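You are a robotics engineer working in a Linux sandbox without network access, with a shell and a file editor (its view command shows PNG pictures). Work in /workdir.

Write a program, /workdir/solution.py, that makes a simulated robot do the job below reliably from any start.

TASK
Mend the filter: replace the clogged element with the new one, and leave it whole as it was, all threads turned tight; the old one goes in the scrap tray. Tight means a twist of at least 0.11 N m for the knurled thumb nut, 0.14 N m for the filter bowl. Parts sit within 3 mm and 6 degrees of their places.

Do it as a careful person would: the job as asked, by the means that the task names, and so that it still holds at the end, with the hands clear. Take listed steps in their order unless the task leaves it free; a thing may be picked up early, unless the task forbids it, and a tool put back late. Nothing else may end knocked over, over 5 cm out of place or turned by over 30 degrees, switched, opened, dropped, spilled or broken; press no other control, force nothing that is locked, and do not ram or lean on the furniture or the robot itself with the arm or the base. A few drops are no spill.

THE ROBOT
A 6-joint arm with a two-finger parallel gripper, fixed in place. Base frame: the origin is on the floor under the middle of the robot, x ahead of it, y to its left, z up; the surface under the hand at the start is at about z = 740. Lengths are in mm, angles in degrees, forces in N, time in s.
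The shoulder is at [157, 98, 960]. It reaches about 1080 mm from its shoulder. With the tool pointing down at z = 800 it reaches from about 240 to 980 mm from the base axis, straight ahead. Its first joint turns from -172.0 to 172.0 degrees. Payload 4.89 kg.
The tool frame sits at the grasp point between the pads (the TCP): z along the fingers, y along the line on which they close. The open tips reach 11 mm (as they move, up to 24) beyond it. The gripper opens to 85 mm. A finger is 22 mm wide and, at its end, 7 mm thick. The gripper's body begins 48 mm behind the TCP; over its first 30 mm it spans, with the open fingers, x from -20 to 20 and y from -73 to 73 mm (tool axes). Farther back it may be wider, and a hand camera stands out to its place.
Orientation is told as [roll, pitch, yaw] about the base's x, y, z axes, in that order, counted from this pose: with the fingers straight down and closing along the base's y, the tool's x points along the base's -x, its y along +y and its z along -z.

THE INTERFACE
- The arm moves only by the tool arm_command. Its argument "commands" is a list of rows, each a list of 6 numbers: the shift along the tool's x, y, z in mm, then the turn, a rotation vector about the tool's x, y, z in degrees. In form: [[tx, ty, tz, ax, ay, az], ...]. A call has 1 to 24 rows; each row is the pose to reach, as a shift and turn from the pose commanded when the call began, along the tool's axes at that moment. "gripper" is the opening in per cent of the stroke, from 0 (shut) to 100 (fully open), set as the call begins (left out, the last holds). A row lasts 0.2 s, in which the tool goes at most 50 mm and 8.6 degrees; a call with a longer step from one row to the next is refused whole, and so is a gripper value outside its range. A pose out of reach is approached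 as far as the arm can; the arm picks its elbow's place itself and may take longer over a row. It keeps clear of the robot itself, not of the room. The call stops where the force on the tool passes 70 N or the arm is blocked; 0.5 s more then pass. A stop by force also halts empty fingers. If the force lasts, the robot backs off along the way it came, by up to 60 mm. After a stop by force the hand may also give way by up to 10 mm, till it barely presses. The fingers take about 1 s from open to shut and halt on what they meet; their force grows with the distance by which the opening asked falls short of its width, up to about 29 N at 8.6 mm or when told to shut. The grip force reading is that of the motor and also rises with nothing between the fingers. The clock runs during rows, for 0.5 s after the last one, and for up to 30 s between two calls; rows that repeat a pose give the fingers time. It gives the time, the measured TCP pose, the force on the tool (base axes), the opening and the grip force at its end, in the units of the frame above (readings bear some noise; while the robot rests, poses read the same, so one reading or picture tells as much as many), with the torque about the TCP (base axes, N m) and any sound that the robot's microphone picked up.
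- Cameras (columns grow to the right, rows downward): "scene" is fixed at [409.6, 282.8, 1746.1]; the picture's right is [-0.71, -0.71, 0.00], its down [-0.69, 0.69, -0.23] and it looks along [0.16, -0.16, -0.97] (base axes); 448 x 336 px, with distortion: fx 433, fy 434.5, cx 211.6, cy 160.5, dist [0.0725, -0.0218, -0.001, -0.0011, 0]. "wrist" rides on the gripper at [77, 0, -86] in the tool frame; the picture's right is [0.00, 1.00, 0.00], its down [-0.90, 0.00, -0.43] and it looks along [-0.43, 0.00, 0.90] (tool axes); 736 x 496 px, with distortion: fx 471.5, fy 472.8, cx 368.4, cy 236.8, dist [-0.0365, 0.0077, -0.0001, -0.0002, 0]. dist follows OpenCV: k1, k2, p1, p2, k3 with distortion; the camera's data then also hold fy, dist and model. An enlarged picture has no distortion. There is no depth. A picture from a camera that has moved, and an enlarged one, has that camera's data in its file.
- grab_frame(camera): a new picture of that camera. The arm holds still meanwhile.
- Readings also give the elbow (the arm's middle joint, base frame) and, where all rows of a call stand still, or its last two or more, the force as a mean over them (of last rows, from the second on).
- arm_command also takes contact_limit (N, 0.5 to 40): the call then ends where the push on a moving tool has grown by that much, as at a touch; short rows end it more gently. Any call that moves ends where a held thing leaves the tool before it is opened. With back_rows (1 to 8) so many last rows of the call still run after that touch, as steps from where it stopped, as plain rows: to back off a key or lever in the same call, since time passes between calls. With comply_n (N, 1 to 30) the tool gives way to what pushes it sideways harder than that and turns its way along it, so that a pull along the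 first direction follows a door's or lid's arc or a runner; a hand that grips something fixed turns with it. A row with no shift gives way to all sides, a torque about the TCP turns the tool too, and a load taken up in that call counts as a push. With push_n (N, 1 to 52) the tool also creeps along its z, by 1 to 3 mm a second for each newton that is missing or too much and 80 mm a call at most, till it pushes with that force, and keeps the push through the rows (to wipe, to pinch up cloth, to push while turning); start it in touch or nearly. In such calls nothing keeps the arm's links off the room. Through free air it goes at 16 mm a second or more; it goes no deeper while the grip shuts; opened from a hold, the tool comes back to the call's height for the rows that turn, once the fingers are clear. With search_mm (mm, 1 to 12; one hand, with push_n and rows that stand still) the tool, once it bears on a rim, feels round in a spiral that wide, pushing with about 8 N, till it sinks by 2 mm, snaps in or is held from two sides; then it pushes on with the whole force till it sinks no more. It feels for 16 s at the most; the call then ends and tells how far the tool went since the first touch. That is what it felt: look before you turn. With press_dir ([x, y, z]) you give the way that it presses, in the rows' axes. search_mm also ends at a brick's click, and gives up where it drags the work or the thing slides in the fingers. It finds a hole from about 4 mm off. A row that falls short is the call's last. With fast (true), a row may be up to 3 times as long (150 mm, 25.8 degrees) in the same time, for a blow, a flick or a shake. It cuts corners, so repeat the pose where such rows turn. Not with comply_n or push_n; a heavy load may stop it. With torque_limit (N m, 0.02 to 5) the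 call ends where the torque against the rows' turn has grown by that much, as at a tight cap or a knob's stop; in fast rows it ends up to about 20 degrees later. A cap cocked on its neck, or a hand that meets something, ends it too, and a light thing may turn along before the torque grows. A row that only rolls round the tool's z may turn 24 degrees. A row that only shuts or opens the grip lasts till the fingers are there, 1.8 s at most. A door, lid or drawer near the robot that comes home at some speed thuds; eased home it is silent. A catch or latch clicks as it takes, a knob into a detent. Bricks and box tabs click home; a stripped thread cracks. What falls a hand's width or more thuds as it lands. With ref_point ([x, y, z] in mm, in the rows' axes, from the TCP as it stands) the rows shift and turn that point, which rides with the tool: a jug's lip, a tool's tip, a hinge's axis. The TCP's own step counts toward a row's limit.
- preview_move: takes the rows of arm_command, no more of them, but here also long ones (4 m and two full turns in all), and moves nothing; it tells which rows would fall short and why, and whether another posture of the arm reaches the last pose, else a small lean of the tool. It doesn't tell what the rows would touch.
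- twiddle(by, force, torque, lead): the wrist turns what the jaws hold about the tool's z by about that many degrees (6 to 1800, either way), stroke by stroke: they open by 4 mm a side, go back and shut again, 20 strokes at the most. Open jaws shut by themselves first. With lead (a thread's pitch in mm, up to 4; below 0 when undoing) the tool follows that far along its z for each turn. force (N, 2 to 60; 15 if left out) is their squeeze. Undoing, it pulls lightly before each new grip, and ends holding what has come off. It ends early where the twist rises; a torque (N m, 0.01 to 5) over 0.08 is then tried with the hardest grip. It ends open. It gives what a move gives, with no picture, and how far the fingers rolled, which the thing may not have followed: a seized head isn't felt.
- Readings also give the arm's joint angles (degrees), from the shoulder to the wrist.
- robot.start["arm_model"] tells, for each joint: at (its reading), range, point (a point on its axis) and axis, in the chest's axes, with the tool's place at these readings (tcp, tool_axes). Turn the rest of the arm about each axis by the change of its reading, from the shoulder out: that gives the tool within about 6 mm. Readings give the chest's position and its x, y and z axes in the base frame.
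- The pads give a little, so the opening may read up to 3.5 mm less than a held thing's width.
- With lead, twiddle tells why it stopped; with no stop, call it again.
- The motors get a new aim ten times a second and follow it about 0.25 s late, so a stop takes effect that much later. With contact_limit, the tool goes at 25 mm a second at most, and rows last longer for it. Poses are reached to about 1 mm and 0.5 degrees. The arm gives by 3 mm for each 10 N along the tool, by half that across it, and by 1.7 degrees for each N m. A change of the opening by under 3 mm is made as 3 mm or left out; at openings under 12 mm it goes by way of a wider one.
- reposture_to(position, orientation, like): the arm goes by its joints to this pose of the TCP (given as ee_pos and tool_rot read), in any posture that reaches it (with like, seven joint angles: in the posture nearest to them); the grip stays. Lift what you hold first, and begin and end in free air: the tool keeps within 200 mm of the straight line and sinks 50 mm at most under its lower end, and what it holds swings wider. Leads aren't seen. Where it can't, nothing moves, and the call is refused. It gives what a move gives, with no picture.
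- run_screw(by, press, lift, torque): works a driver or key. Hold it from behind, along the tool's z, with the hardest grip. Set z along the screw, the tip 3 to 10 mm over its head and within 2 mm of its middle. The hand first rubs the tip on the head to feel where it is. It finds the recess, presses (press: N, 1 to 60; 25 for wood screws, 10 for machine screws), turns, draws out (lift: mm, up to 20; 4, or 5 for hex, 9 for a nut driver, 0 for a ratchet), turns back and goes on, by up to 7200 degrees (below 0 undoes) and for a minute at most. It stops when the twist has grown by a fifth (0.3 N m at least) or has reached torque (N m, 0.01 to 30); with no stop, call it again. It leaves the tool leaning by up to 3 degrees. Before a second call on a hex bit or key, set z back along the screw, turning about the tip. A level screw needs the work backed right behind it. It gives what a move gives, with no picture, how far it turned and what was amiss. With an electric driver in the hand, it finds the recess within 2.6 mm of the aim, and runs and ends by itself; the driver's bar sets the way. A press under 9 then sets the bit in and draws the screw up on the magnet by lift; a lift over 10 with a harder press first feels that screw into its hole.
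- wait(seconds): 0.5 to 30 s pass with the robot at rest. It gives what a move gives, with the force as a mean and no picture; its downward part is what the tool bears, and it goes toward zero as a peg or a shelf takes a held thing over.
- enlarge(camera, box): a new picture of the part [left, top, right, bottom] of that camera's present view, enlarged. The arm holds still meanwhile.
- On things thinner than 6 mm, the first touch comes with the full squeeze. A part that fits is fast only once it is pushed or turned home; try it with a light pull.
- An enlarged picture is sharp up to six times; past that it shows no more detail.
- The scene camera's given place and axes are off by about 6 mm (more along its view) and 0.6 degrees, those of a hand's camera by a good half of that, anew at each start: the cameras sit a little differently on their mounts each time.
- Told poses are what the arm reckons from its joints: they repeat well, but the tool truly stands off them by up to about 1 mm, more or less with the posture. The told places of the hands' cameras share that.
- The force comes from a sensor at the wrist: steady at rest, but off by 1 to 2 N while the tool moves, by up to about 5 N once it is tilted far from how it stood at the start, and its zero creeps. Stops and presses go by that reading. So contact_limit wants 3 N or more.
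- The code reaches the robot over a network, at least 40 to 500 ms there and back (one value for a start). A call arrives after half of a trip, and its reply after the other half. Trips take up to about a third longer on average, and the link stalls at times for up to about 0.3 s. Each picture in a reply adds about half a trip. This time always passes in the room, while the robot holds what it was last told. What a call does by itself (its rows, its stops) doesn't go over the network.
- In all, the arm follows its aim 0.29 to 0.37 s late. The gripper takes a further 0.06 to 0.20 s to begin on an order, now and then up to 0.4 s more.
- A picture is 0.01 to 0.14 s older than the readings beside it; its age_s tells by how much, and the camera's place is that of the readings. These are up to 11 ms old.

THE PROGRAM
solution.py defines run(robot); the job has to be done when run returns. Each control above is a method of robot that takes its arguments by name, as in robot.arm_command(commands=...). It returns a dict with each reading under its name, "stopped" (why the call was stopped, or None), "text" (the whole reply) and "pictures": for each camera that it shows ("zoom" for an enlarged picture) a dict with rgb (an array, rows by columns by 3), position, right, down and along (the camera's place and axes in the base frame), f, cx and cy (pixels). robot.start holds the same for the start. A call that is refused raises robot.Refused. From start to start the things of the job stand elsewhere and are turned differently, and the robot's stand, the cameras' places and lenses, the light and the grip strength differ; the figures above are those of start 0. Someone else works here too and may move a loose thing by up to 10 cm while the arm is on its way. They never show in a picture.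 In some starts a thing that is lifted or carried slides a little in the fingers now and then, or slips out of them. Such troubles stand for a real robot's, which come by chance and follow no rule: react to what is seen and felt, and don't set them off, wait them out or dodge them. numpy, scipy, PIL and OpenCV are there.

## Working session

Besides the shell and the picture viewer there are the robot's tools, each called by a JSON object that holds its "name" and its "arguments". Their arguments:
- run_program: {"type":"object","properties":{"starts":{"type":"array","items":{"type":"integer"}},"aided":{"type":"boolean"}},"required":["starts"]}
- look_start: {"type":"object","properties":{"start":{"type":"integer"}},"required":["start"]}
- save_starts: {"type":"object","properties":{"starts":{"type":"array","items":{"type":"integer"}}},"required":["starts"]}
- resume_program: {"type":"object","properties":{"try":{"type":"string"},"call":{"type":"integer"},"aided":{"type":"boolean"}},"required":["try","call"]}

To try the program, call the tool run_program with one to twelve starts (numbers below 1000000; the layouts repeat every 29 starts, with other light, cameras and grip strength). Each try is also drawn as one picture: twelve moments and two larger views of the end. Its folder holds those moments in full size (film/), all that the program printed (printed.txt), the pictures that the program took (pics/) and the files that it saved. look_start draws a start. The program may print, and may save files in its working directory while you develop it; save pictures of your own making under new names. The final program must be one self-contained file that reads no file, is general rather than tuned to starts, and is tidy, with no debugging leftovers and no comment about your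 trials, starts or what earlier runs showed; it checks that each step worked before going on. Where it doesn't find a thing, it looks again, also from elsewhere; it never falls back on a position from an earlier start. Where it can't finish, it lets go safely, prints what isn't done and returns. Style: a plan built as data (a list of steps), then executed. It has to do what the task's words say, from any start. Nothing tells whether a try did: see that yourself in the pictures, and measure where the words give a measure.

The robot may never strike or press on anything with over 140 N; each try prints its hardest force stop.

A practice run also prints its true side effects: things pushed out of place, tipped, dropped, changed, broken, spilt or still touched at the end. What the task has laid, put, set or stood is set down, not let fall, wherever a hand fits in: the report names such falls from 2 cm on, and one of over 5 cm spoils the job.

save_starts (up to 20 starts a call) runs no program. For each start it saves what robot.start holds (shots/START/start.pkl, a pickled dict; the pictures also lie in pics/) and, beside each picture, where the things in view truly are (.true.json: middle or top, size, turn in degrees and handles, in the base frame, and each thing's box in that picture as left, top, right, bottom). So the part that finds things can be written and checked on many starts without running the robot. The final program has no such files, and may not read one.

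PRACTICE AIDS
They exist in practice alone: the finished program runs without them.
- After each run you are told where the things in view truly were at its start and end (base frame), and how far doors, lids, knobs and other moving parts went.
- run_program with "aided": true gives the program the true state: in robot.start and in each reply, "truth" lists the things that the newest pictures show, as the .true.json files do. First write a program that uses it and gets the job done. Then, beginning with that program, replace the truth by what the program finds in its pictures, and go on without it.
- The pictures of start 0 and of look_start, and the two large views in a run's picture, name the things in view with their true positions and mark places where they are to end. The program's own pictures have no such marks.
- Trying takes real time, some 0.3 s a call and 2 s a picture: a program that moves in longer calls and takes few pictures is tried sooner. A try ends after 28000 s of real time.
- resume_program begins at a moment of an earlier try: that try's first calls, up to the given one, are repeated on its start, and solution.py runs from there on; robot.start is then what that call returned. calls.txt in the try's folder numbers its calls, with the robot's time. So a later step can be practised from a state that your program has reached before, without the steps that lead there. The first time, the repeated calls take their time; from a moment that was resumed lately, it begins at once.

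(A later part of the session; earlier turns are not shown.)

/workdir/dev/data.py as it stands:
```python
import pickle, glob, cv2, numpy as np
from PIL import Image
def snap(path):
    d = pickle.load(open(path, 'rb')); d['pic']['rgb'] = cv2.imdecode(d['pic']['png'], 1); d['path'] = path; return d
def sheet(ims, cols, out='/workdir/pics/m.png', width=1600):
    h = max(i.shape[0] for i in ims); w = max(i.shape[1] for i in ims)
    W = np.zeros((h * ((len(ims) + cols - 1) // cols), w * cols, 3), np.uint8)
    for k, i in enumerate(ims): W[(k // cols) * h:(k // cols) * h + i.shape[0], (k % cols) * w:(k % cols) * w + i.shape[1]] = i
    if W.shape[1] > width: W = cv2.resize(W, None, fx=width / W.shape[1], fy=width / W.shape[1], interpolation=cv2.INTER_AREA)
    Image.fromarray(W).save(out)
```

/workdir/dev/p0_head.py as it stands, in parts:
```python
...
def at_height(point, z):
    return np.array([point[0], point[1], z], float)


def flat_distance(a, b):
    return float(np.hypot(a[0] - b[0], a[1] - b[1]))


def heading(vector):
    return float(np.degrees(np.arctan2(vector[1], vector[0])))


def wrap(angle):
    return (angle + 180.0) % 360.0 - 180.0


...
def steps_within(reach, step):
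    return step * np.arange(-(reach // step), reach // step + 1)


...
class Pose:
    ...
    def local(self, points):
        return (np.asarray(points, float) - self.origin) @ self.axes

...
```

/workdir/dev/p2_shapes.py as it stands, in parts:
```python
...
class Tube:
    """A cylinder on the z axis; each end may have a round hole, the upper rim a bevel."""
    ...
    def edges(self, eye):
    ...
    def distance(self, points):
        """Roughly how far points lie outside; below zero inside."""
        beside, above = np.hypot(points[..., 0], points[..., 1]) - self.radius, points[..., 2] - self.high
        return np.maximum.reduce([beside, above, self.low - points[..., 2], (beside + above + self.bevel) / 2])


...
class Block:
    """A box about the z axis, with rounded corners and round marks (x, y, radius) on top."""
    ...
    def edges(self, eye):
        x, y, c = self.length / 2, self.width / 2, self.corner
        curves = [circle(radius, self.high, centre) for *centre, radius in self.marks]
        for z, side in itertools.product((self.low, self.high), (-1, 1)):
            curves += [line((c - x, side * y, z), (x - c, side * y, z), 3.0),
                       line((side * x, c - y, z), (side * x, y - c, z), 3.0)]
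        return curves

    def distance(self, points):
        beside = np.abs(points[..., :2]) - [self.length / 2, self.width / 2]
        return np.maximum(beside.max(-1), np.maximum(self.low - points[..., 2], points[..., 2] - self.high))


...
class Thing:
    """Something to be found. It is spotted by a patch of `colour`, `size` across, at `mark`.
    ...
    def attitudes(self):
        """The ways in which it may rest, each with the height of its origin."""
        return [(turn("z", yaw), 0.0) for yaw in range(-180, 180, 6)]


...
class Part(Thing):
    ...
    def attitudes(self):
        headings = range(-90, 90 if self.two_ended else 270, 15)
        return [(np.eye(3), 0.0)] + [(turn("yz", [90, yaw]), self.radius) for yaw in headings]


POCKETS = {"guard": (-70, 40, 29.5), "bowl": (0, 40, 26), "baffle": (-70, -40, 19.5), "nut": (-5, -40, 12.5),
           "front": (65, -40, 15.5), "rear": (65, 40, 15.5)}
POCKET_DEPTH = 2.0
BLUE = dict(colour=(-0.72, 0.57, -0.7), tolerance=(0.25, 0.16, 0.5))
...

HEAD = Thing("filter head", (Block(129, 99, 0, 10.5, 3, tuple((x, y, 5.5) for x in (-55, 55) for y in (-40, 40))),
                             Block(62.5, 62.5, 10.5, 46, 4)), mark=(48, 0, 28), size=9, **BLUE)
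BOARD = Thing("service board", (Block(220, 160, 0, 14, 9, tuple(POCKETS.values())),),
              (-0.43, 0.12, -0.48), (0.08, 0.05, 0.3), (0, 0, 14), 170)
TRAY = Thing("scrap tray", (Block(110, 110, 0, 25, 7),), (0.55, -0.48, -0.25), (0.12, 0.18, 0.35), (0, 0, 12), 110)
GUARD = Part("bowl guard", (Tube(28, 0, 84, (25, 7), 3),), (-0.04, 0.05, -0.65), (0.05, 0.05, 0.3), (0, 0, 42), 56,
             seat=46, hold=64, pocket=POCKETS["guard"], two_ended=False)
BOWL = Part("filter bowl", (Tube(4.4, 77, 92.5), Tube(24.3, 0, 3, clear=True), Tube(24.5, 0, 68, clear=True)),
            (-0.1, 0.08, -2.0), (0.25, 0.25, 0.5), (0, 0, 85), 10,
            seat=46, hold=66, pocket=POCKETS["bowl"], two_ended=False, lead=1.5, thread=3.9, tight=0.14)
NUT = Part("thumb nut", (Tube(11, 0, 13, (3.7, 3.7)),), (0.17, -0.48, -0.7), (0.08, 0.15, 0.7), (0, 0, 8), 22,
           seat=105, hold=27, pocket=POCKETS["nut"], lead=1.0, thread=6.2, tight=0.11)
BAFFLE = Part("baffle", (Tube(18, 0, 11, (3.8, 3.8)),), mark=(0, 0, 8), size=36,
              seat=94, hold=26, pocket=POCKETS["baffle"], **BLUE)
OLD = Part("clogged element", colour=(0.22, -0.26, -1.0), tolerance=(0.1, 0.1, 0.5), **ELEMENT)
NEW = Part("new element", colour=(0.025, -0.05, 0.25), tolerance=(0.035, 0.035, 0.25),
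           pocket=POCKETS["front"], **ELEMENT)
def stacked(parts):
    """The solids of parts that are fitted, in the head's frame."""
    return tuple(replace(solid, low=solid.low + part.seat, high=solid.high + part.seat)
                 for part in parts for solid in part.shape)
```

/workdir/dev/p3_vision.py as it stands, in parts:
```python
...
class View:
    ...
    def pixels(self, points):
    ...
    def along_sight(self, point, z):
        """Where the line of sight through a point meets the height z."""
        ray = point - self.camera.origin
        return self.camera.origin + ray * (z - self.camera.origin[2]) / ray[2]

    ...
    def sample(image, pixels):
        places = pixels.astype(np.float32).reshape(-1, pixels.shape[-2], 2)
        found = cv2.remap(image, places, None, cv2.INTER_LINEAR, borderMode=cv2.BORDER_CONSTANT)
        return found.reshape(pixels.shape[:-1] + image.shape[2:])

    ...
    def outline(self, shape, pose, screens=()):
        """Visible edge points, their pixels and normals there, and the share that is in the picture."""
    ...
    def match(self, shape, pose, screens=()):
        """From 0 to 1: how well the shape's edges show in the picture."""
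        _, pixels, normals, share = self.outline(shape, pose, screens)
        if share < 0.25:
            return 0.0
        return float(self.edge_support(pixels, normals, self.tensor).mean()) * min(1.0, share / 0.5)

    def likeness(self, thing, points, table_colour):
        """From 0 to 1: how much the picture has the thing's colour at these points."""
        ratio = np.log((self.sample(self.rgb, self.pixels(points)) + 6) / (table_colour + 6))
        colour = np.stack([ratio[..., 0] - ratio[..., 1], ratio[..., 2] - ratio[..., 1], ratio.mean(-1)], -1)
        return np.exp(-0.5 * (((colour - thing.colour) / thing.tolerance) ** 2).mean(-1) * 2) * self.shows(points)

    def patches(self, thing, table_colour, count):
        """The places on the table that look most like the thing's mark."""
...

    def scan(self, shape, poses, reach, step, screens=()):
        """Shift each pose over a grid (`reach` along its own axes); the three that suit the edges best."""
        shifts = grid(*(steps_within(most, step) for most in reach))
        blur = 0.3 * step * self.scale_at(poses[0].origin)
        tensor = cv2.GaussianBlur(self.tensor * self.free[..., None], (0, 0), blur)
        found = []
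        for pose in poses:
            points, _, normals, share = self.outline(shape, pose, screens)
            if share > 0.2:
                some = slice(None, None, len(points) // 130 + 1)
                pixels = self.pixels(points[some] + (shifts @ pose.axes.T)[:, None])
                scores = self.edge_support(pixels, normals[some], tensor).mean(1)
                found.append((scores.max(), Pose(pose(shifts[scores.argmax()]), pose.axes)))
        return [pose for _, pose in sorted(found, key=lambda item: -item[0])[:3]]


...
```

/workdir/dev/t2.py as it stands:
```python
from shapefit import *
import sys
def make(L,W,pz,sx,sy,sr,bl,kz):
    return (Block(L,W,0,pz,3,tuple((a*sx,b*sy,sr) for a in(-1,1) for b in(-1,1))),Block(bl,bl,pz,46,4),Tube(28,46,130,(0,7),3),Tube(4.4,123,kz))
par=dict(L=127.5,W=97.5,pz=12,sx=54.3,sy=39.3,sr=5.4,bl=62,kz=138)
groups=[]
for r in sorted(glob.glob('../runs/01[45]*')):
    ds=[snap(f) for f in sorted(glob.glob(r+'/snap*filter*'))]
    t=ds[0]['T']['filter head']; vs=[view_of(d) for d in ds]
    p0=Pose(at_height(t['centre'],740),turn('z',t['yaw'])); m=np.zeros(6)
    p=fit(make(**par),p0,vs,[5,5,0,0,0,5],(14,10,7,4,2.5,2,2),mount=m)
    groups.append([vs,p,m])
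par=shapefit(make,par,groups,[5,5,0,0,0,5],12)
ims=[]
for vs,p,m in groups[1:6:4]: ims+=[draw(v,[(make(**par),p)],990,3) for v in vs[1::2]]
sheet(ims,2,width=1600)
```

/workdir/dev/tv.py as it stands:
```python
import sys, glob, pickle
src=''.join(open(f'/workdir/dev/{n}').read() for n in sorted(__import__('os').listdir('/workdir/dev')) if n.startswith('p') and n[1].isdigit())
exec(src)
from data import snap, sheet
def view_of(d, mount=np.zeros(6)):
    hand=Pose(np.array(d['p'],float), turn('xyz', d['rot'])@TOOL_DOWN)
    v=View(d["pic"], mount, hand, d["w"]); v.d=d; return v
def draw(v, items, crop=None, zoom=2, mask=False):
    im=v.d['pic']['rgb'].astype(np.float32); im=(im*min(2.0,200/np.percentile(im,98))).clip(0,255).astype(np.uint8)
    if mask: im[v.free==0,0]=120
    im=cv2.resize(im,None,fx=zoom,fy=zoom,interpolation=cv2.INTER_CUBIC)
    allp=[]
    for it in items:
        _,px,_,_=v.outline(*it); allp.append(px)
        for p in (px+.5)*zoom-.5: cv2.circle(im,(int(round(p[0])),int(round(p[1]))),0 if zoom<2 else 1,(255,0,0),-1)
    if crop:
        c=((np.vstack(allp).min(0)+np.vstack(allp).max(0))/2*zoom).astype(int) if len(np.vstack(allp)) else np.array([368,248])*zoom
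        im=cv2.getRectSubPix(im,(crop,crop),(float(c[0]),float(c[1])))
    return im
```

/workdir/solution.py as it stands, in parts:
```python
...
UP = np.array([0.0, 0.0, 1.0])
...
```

View /workdir/pics/m.png

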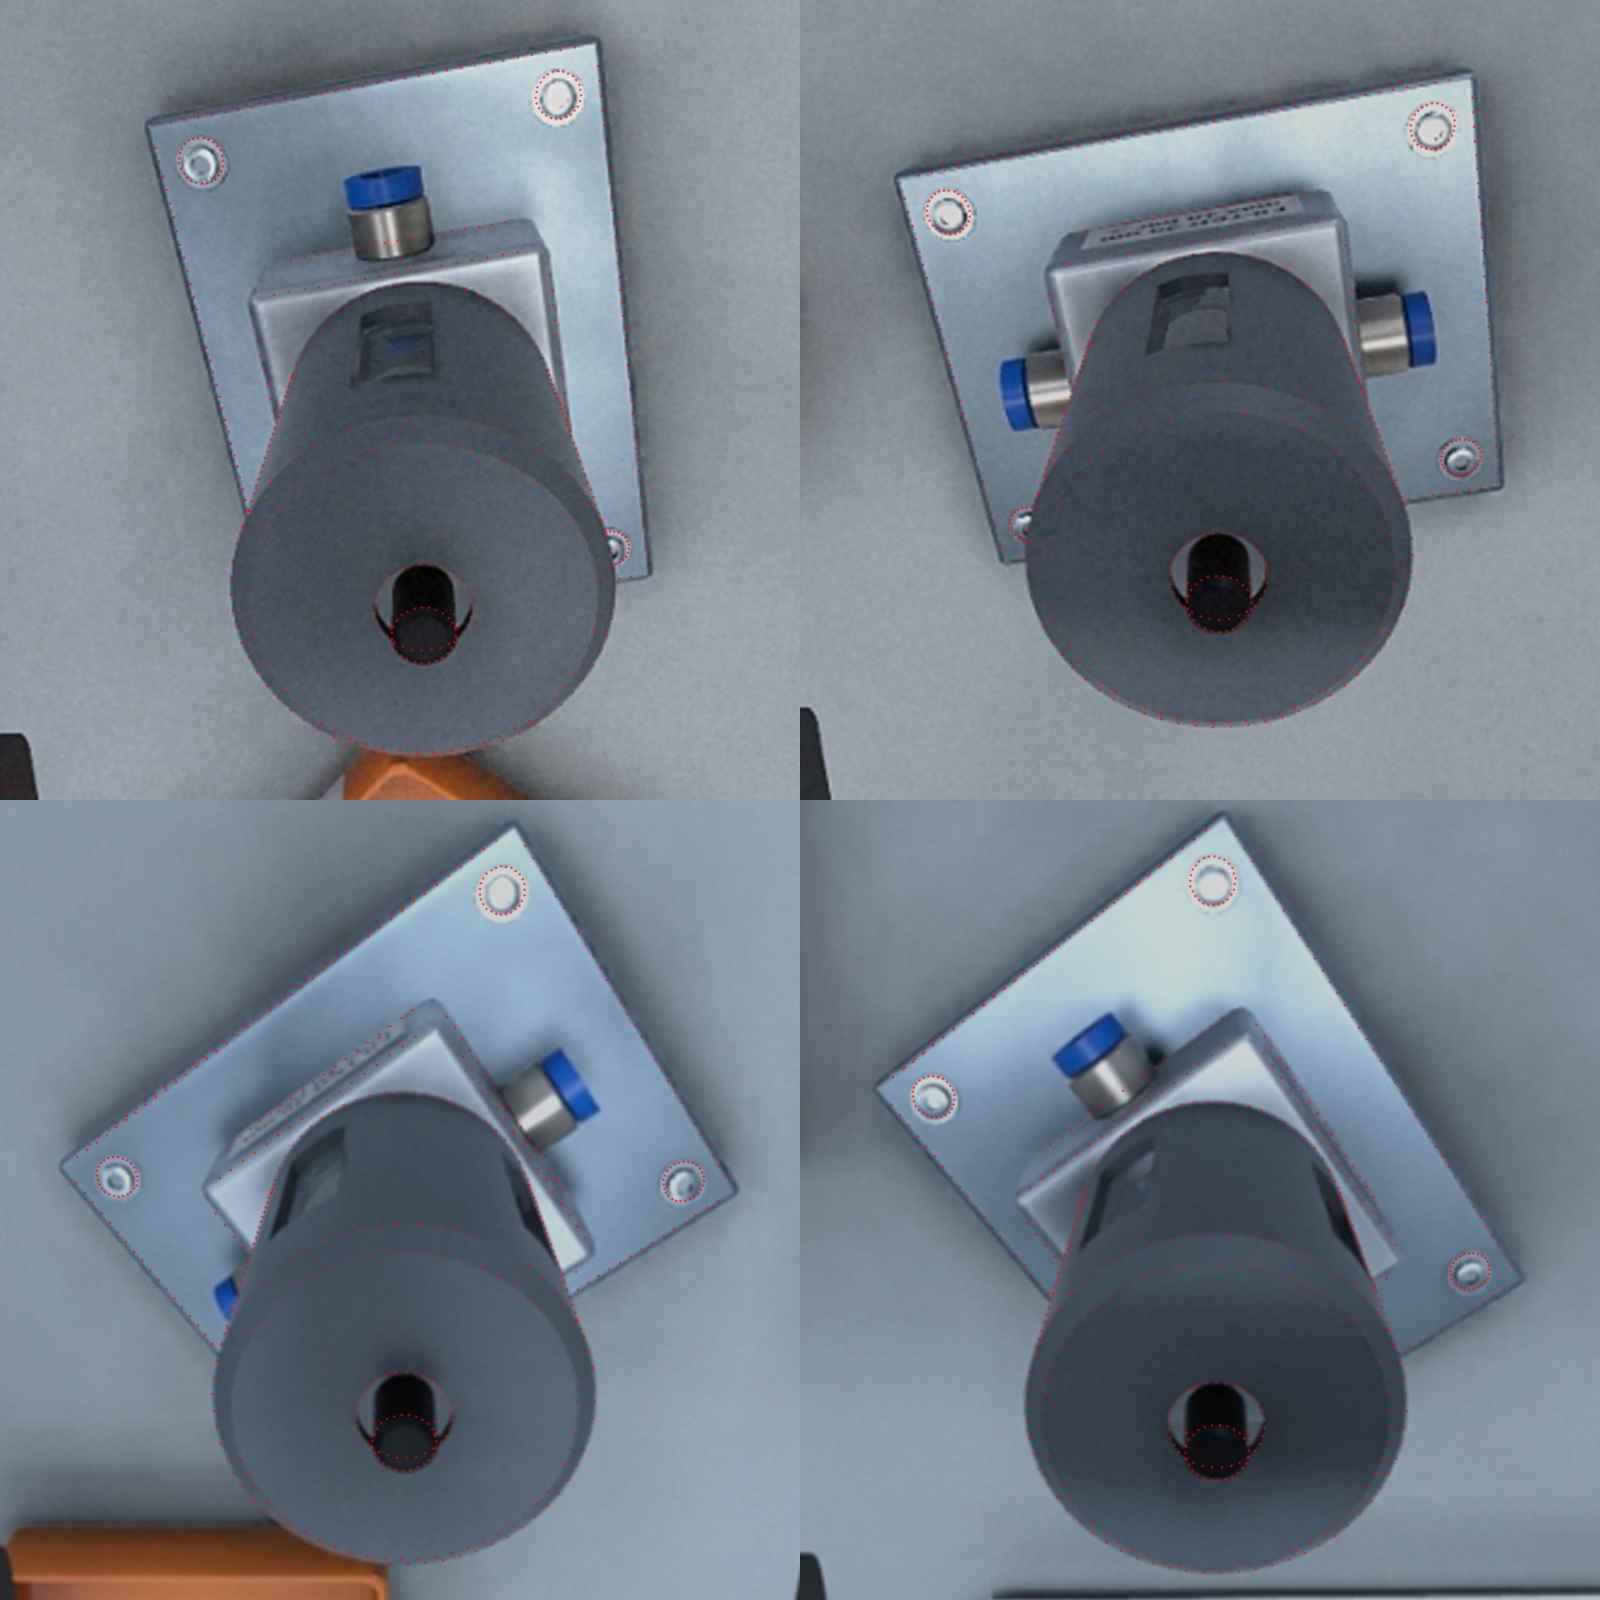

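```bash
cd /workdir/dev; sed -i 's/Block(L,W,0,pz,3/Block(L,W,pz-1,pz,3/; s/^par=dict(.*/par=dict(L=129,W=99,pz=8,sx=55,sy=40,sr=6,bl=62,kz=138)/' t2.py; python t2.py
```

```text
{'L': 128.18, 'W': 98.03, 'pz': 9.0, 'sx': 54.45, 'sy': 39.55, 'sr': 5.67, 'bl': 61.38, 'kz': 137.89} 0.268 [-0.22  0.99 -1.36  0.36 -0.   -0.01]
{'L': 127.73, 'W': 97.52, 'pz': 10.0, 'sx': 54.1, 'sy': 39.28, 'sr': 5.45, 'bl': 60.91, 'kz': 137.81} 0.279 [-0.21  0.47 -1.07  0.19 -0.01 -0.02]
{'L': 127.6, 'W': 97.38, 'pz': 11.0, 'sx': 53.99, 'sy': 39.17, 'sr': 5.34, 'bl': 60.69, 'kz': 137.77} 0.29 [-0.21  0.11 -0.95  0.06 -0.   -0.02]
{'L': 127.57, 'W': 97.37, 'pz': 12.0, 'sx': 53.99, 'sy': 39.15, 'sr': 5.26, 'bl': 60.6, 'kz': 137.78} 0.304 [-0.18 -0.09 -1.01 -0.   -0.01  0.02]
{'L': 127.54, 'W': 97.35, 'pz': 12.36, 'sx': 54.06, 'sy': 39.18, 'sr': 5.23, 'bl': 60.57, 'kz': 137.78} 0.315 [-0.18 -0.26 -1.22 -0.07 -0.02  0.05]
{'L': 127.53, 'W': 97.34, 'pz': 12.44, 'sx': 54.14, 'sy': 39.22, 'sr': 5.21, 'bl': 60.54, 'kz': 137.77} 0.317 [-0.19 -0.34 -1.31 -0.09 -0.01  0.04]
{'L': 127.53, 'W': 97.34, 'pz': 12.45, 'sx': 54.19, 'sy': 39.25, 'sr': 5.2, 'bl': 60.53, 'kz': 137.77} 0.318 [-0.19 -0.36 -1.32 -0.1  -0.01  0.04]
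{'L': 127.54, 'W': 97.34, 'pz': 12.44, 'sx': 54.23, 'sy': 39.27, 'sr': 5.19, 'bl': 60.52, 'kz': 137.77} 0.318 [-0.2  -0.37 -1.34 -0.1  -0.01  0.04]
{'L': 127.54, 'W': 97.35, 'pz': 12.42, 'sx': 54.27, 'sy': 39.28, 'sr': 5.17, 'bl': 60.51, 'kz': 137.77} 0.318 [-0.19 -0.37 -1.34 -0.11 -0.01  0.04]
{'L': 127.55, 'W': 97.35, 'pz': 12.4, 'sx': 54.3, 'sy': 39.3, 'sr': 5.15, 'bl': 60.5, 'kz': 137.77} 0.318 [-0.19 -0.37 -1.35 -0.1  -0.01  0.04]
{'L': 127.55, 'W': 97.36, 'pz': 12.35, 'sx': 54.35, 'sy': 39.32, 'sr': 5.13, 'bl': 60.49, 'kz': 137.77} 0.318 [-0.19 -0.37 -1.35 -0.1  -0.01  0.04]
{'L': 127.56, 'W': 97.36, 'pz': 12.32, 'sx': 54.39, 'sy': 39.33, 'sr': 5.1, 'bl': 60.48, 'kz': 137.77} 0.318 [-0.2  -0.36 -1.35 -0.1  -0.01  0.04]
```

```bash
cd /workdir/dev; python - <<'E'
s=open('p2_shapes.py').read()
s=s.replace('''HEAD = Thing("filter head", (Block(129, 99, 0, 10.5, 3, tuple((x, y, 5.5) for x in (-55, 55) for y in (-40, 40))),
                             Block(62.5, 62.5, 10.5, 46, 4)), mark=(48, 0, 28), size=9, **BLUE)''','''SCREWS = tuple((x, y, 5.2) for x in (-54.3, 54.3) for y in (-39.3, 39.3))
HEAD = Thing("filter head", (Block(127.5, 97.4, 11, 12, 3, SCREWS), Block(60.5, 60.5, 12, 46, 4)),
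             mark=(48, 0, 28), size=9, **BLUE)''').replace('Tube(4.4, 77, 92.5)','Tube(4.4, 77, 92)')
open('p2_shapes.py','w').write(s)
E
cat > p4_bench.py <<'E'


# ---------------------------------------------------------------- the bench

SEEN = 0.42         # the least score at which a thing counts as found
LEVEL = (6, 6, 0, 0, 0, 6)


def spread_for(thing, pose):
    """How freely a thing that rests like this may be fitted."""
    if not isinstance(thing, Part):
        return LEVEL
    return (6, 6, 0.3, 0.3, 0.3, 0) if pose.tilt < 45 else (0.5, 6, 6, 12, 1, 0)


class Bench:
    """Where the things are, as far as the pictures have shown."""

    def __init__(self):
        self.places = {}
        self.fitted = [OLD, BAFFLE, NUT, BOWL, GUARD]
        self.table_colour = None

    def seat_of(self, part):
        return self.places[HEAD] @ Pose(part.seat * UP)

    def floor_under(self, point, radius):
        """The height at which a part of this radius would rest."""
        for thing, height in ((BOARD, 14.0), (TRAY, 4.0), (HEAD, 12.0)):
            if thing in self.places:
                spot, block = self.places[thing].local(point), thing.shape[0]
                if block.distance(at_height(spot, block.high)) <= 0:
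                    sunk = thing is BOARD and any(flat_distance(spot, pocket) < pocket[2] - radius + 1.0
                                                  for pocket in POCKETS.values())
                    return TABLE + height - POCKET_DEPTH * sunk
        return TABLE

    def score(self, thing, pose, view):
        """From 0 to 1: how well edges and colour agree with the thing being there."""
        if thing is HEAD:
            return view.match(thing.shape, pose, stacked(self.fitted))
        marked = thing.shape[0]
        middle = pose([0, 0, (marked.low + marked.high) / 2])
        rim = view.outline((marked,), pose)[0]
        if len(rim) < 8:
            return 0.0
        likeness = view.likeness(thing, middle + 0.8 * (rim - middle), self.table_colour).mean()
        return view.match(thing.shape, pose) * min(1.0, likeness / 0.3)

    def settle(self, thing, guesses, view, reach):
        """The best fit within reach of some guessed poses, and its score."""
        screens = stacked(self.fitted) if thing is HEAD else ()
        found = [(0.0, guesses[0])]
        for standing in (True, False):
            alike = [pose for pose in guesses if (pose.tilt < 45) == standing]
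            if alike:
                box = (reach, reach, 0) if standing else (0, reach, reach)
                for start in view.scan(thing.shape, alike, box, reach / 5, screens):
                    pose = fit(thing.shape, start, [view], spread_for(thing, start), screens=screens)
                    found.append((self.score(thing, pose, view), pose))
        return max(found, key=lambda item: item[0])

    def guesses_at(self, thing, patch, view):
        """The poses in which the thing would show its mark at this patch."""
        guesses = []
        for axes, rest in thing.attitudes():
            mark, floor = axes @ thing.mark, TABLE
            for _ in range(2):
                origin = view.along_sight(patch, floor + rest + mark[2]) - mark
                if isinstance(thing, Part):
                    middle = origin + axes[:, 2] * thing.height / 2
                    floor = self.floor_under(middle, np.inf)
            guesses.append(Pose(origin, axes))
        return guesses

    def search(self, thing, view):
        """Look for a thing all over a picture: the score and pose of what is most like it."""
        found = [self.settle(thing, self.guesses_at(thing, patch, view), view, max(8.0, 0.22 * thing.size))
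                 for patch in view.patches(thing, self.table_colour, 2 if thing.size > 100 else 5)]
        return max(found, key=lambda item: item[0], default=(0.0, None))
E
cat > t5.py <<'E'
from tv import *
import time
ims=[]
for r in sorted(glob.glob('../runs/01[45]*')):
    ds=[snap(f) for f in sorted(glob.glob(r+'/snap*'))]; T=ds[-1]['T']
    vs=[view_of(d) for d in ds[:2]]; b=Bench(); b.table_colour=np.median(np.vstack([v.rgb[v.free>0] for v in vs]),0)
    print(r[-8:])
    for th,n in ((HEAD,'filter head'),(BOARD,'filter service board'),(TRAY,'scrap tray'),(NEW,'new element')):
        t0=time.time(); res=[b.search(th,v) for v in vs]; s,p=max(res,key=lambda x:x[0]); b.places[th]=p; t=T.get(n)
        def err(p):
            if p is None or t is None: return None
            c=p([0,0,19]) if th is NEW else p.origin
            return np.round(c-t['centre']).astype(int).tolist()[:3 if th is NEW else 2], round(p.tilt), round(wrap(heading(p.axes[:,0] if p.tilt<45 else p.axis)-t['yaw']))
        print('   ',n[-7:],[(round(s,2),err(p)) for s,p in res],round(time.time()-t0,1))
E
python t5.py
```

```text
4_start0
    er head [(0.81, ([0, -4], 0, -1)), (0.75, ([-4, -1], 0, 0))] 1.9
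    e board [(0.4, ([-22, -39], 0, -97)), (0.71, ([-1, -3], 0, 0))] 0.3
    ap tray [(0.97, ([-1, -1], 0, 90)), (0.0, None)] 0.1
    element [(0.53, ([289, -398, -19], 90, -167)), (0.45, ([339, -319, -19], 90, 89))] 0.4
5_start1
    er head [(0.74, ([0, 3], 0, 180)), (0.78, ([-2, 3], 0, 180))] 1.4
    e board [(0.45, ([36, -13], 0, -90)), (0.73, ([-1, 2], 0, 0))] 0.4
    ap tray [(0.86, ([-1, 6], 0, -178)), (0.71, ([1, 15], 0, 172))] 0.2
    element [(0.56, ([247, -302, -19], 90, -94)), (0.62, ([374, -38, -19], 90, -105))] 0.5
_start10
    er head [(0.7, ([-1, -2], 0, -1)), (0.72, ([0, -4], 0, 0))] 1.3
    e board [(0.0, None), (0.68, ([-1, -2], 0, 0))] 0.2
    ap tray [(0.91, ([-2, -3], 0, 2)), (0.92, ([-1, -1], 0, -90))] 0.2
    element [(0.65, ([374, -373, -19], 90, -156)), (0.62, ([203, -140, -19], 90, -166))] 0.4
_start13
    er head [(0.79, ([-1, -4], 0, 0)), (0.66, ([-1, -5], 0, 179))] 1.7
    e board [(0.7, ([-3, -4], 0, 1)), (0.7, ([-1, -4], 0, 1))] 0.3
    ap tray [(0.9, ([-1, -4], 0, -91)), (0.0, None)] 0.1
    element [(0.56, ([190, -213, 0], 90, -143)), (0.55, ([326, 34, 0], 90, -157))] 0.4
_start14
    er head [(0.87, ([1, 3], 0, 0)), (0.85, ([-1, 0], 0, 180))] 1.7
    e board [(0.41, ([-30, -34], 0, -87)), (0.79, ([-1, 0], 0, 0))] 0.3
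    ap tray [(0.98, ([0, 1], 0, 92)), (np.float64(0.4), ([-5, 19], 0, 180))] 0.2
    element [(0.65, ([233, -281, -19], 90, 129)), (0.51, ([430, -199, -19], 90, 117))] 0.5
_start15
    er head [(0.81, ([0, 4], 0, 1)), (0.78, ([2, 5], 0, -179))] 1.5
    e board [(0.0, None), (0.85, ([0, 2], 0, 1))] 0.2
    ap tray [(0.88, ([5, -1], 0, 0)), (0.97, ([4, 6], 0, -88))] 0.2
    element [(0.61, ([96, -251, -5], 90, -104)), (0.67, ([358, 88, -5], 90, -118))] 0.4
_start17
    er head [(0.77, ([-7, 1], 0, 180)), (0.78, ([-6, 4], 0, 180))] 1.7
    e board [(0.69, ([-7, -5], 0, -1)), (0.71, ([-9, 4], 0, 0))] 0.4
    ap tray [(0.93, ([-9, 2], 0, 89)), (0.0, None)] 0.1
    element [(0.66, ([-7, -4, 0], 90, -87)), (0.84, ([-6, 2, 0], 90, -90))] 0.5
_start21
    er head [(0.82, ([4, 3], 0, 1)), (0.82, ([5, 2], 0, -179))] 0.9
    e board [(0.37, ([25, -43], 0, 90)), (0.85, ([4, 2], 0, 0))] 0.3
    ap tray [(0.96, ([2, 2], 0, 89)), (0.97, ([5, 3], 0, -179))] 0.2
    element [(0.62, ([258, -441, 0], 90, -158)), (0.86, ([4, 2, 0], 90, -90))] 0.4
_start24
    er head [(0.76, ([3, 2], 0, 0)), (0.8, ([3, 0], 0, 180))] 1.1
    e board [(0.5, ([-30, -23], 0, 90)), (0.79, ([2, 1], 0, 0))] 0.4
    ap tray [(0.97, ([-1, 1], 0, -90)), (0.97, ([0, 0], 0, 90))] 0.2
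    element [(0.6, ([293, -247, 0], 90, -173)), (0.75, ([3, 2, 0], 90, -90))] 0.4
5_start3
    er head [(0.79, ([-2, 3], 0, 1)), (0.0, None)] 1.1
    e board [(0.53, ([-33, -23], 0, 89)), (0.83, ([-2, 3], 0, 0))] 0.3
    ap tray [(0.95, ([-5, 6], 0, 90)), (0.74, ([-3, 18], 0, 90))] 0.2
    element [(0.63, ([230, -135, 0], 90, 74)), (0.66, ([-2, 3, 0], 90, -86))] 0.4
5_start4
    er head [(0.79, ([2, -3], 0, 0)), (0.82, ([-1, -1], 0, 180))] 1.3
    e board [(0.38, ([-25, -47], 0, -90)), (0.79, ([-1, -3], 0, 0))] 0.4
    ap tray [(0.94, ([-4, -1], 0, 179)), (0.93, ([-6, -1], 0, 88))] 0.2
    element [(0.69, ([256, -481, -19], 90, -82)), (0.51, ([146, -70, -19], 90, 123))] 0.4
5_start7
    er head [(0.86, ([1, 0], 0, -1)), (0.76, ([1, -1], 0, 0))] 2.0
    e board [(0.77, ([1, -1], 0, 0)), (0.79, ([1, 0], 0, 1))] 0.4
    ap tray [(0.96, ([3, 0], 0, 1)), (0.0, None)] 0.1
    element [(0.62, ([282, -252, -19], 90, -138)), (0.6, ([490, -168, -19], 90, -46))] 0.4
5_start9
    er head [(0.83, ([1, 2], 0, -1)), (0.86, ([-1, 2], 0, 179))] 1.3
    e board [(0.0, None), (0.77, ([0, 2], 0, 0))] 0.2
    ap tray [(0.96, ([-1, 2], 0, 180)), (0.94, ([-4, 1], 0, -3))] 0.2
    element [(0.64, ([184, -324, 0], 90, 79)), (0.83, ([-1, 2, 0], 90, 89))] 0.4
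```

```bash
cd /workdir/dev; python - <<'E'
s=open('p3_vision.py').read()
old=s[s.index('    def likeness'):s.index('    def scan')]
new='''    def likeness(self, thing, pixels, table_colour):
        """From 0 to 1: how much these pixels have the thing's colour."""
        ratio = np.log((self.sample(self.rgb, pixels) + 6) / (table_colour + 6))
        colour = np.stack([ratio[..., 0] - ratio[..., 1], ratio[..., 2] - ratio[..., 1], ratio.mean(-1)], -1)
        unlike = (((colour - thing.colour) / thing.tolerance) ** 2).mean(-1)
        return np.exp(-unlike).astype(np.float32) * self.sample(self.free, pixels)

    def patches(self, thing, table_colour, count):
        """The places on the table that look most like the thing's mark, and unlike it round about."""
        middle = self.along_sight(self.camera([0, 0, 1]), TABLE + 20)
        half = 0.9 * np.linalg.norm(middle - self.camera.origin)
        spacing = max(thing.size / 12, half / 200)
        steps = steps_within(half, spacing)
        plan = middle + np.stack(np.broadcast_arrays(steps[:, None], steps, 0.0), -1)
        likeness = self.likeness(thing, self.pixels(plan), table_colour)
        blur = thing.size / spacing / 3
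        peaks = cv2.GaussianBlur(likeness, (0, 0), blur) - 2 * cv2.GaussianBlur(likeness, (0, 0), 4 * blur)
        tops = (peaks >= cv2.dilate(peaks, np.ones((2 * int(2 * blur) + 1,) * 2))) & (peaks > 0.04)
        return plan[tops][np.argsort(-peaks[tops])[:count]]

'''
s=s.replace(old,new); open('p3_vision.py','w').write(s)
s=open('p4_bench.py').read()
old=s[s.index('        marked = thing.shape[0]'):s.index('    def settle')]
new='''        rim = view.pixels(pose(np.vstack([points for points, _ in thing.shape[0].edges(np.zeros(3))])))
        rim = cv2.convexHull(rim.astype(np.float32))[:, 0]
        middle = (rim.min(0) + rim.max(0)) / 2
        inside, outside = (view.likeness(thing, middle + scale * (rim - middle), self.table_colour).mean()
                           for scale in (0.8, 1.5))
        return view.match(thing.shape, pose) * float(np.clip((inside - outside) / 0.25, 0, 1))

'''
s=s.replace(old,new); open('p4_bench.py','w').write(s)
E
python t5.py | grep -v "er head"
```

```text
4_start0
    e board [(0.1, ([-22, -39], 0, -97)), (0.71, ([-1, -3], 0, 0))] 0.3
    ap tray [(0.97, ([-1, -1], 0, 90)), (0.0, None)] 0.1
    element [(0.0, None), (0.97, ([1, -2, 0], 0, 107))] 0.2
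5_start1
    e board [(0.03, ([36, -13], 0, -90)), (0.73, ([-1, 2], 0, 0))] 0.3
    ap tray [(0.86, ([-1, 6], 0, -178)), (0.05, ([-2, 14], 0, -12))] 0.2
    element [(0.64, ([368, -437, -19], 90, 66)), (0.97, ([-1, 2, 0], 0, -15))] 0.4
_start10
    e board [(0.0, None), (0.68, ([-1, -2], 0, 0))] 0.2
    ap tray [(0.91, ([-2, -3], 0, 2)), (0.92, ([-1, -1], 0, -90))] 0.2
    element [(0.68, ([338, -306, -19], 90, -157)), (0.96, ([-1, -2, 0], 0, -86))] 0.4
_start13
    e board [(0.7, ([-3, -4], 0, 1)), (0.7, ([-1, -4], 0, 1))] 0.4
    ap tray [(0.9, ([-1, -4], 0, -91)), (0.0, None)] 0.1
    element [(0.58, ([339, 33, 0], 90, -123)), (0.49, ([335, -78, 0], 90, 4))] 0.4
_start14
    e board [(0.1, ([-33, -37], 0, -82)), (0.79, ([-1, 0], 0, 0))] 0.3
    ap tray [(0.98, ([0, 1], 0, 92)), (0.03, ([-5, 19], 0, 0))] 0.2
    element [(0.98, ([2, 4, 0], 0, -148)), (0.65, ([230, -254, -19], 90, -107))] 0.4
_start15
    e board [(0.0, None), (0.85, ([0, 2], 0, 1))] 0.2
    ap tray [(0.88, ([5, -1], 0, 0)), (0.97, ([3, 7], 0, 91))] 0.2
    element [(0.44, ([103, -122, -5], 90, -30)), (0.72, ([369, -253, -5], 90, 38))] 0.4
_start17
    e board [(0.69, ([-7, -5], 0, -1)), (0.71, ([-9, 4], 0, 0))] 0.3
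    ap tray [(0.93, ([-9, 2], 0, 89)), (0.0, None)] 0.1
    element [(0.66, ([-7, -4, 0], 90, -87)), (0.84, ([-6, 2, 0], 90, -90))] 0.4
_start21
    e board [(0.14, ([-17, -125], 0, -132)), (0.85, ([4, 2], 0, 0))] 0.4
    ap tray [(0.96, ([2, 2], 0, 89)), (0.97, ([5, 3], 0, -179))] 0.2
    element [(0.57, ([295, -331, 0], 90, -155)), (0.86, ([4, 2, 0], 90, -90))] 0.4
_start24
    e board [(0.31, ([-30, -34], 0, -91)), (0.79, ([2, 1], 0, 0))] 0.4
    ap tray [(0.97, ([-1, 1], 0, -90)), (0.97, ([0, 0], 0, 90))] 0.2
    element [(0.42, ([454, -137, 0], 90, -147)), (0.74, ([3, 2, 0], 90, -90))] 0.3
5_start3
    e board [(0.32, ([-33, -23], 0, 89)), (0.83, ([-2, 3], 0, 0))] 0.4
    ap tray [(0.95, ([-5, 6], 0, 90)), (0.68, ([-3, 18], 0, -180))] 0.2
    element [(0.72, ([235, -134, 0], 90, -106)), (0.72, ([236, -109, 0], 90, -113))] 0.4
5_start4
    e board [(0.15, ([5, -80], 0, -164)), (0.79, ([-1, -3], 0, 0))] 0.3
    ap tray [(0.94, ([-4, -1], 0, 179)), (0.08, ([-4, 1], 0, 91))] 0.2
    element [(0.77, ([269, -173, -19], 90, 135)), (0.64, ([99, -500, -19], 90, -108))] 0.3
5_start7
    e board [(0.77, ([1, -1], 0, 0)), (0.79, ([1, 0], 0, 1))] 0.4
    ap tray [(0.96, ([3, 0], 0, 1)), (0.0, None)] 0.1
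    element [(0.98, ([1, -1, 0], 0, -46)), (0.97, ([0, -1, 0], 0, -46))] 0.3
5_start9
    e board [(0.0, None), (0.77, ([0, 2], 0, 0))] 0.2
    ap tray [(0.96, ([-1, 2], 0, 180)), (0.63, ([-4, 1], 0, 87))] 0.2
    element [(0.61, ([207, -214, 0], 90, 83)), (0.83, ([-1, 2, 0], 90, 89))] 0.3
```

```bash
cd /workdir/dev; cat > t6.py <<'E'
from tv import *
ims=[]
for r in ('015_start13','015_start15','015_start4','015_start3','015_start14','015_start10'):
    ds=[snap(f) for f in sorted(glob.glob(f'../runs/{r}/snap*'))]
    vs=[view_of(d) for d in ds[:2]]; w=np.median(np.vstack([v.rgb[v.free>0] for v in vs]),0)
    v=vs[1]; px=np.stack(np.meshgrid(np.arange(736),np.arange(496)),-1)
    L=v.likeness(NEW,px,w)
    ratio=np.log((cv2.GaussianBlur(v.rgb,(0,0),1)+6)/(w+6)); warm=ratio[...,0]-ratio[...,2]
    ims+=[v.d['pic']['rgb'],np.dstack([(255*L).astype(np.uint8)]*3),np.dstack([(128+1000*warm).clip(0,255).astype(np.uint8)]*3)]
sheet(ims,3,width=1500)
E
python t6.py
```

```text
(no output)
```

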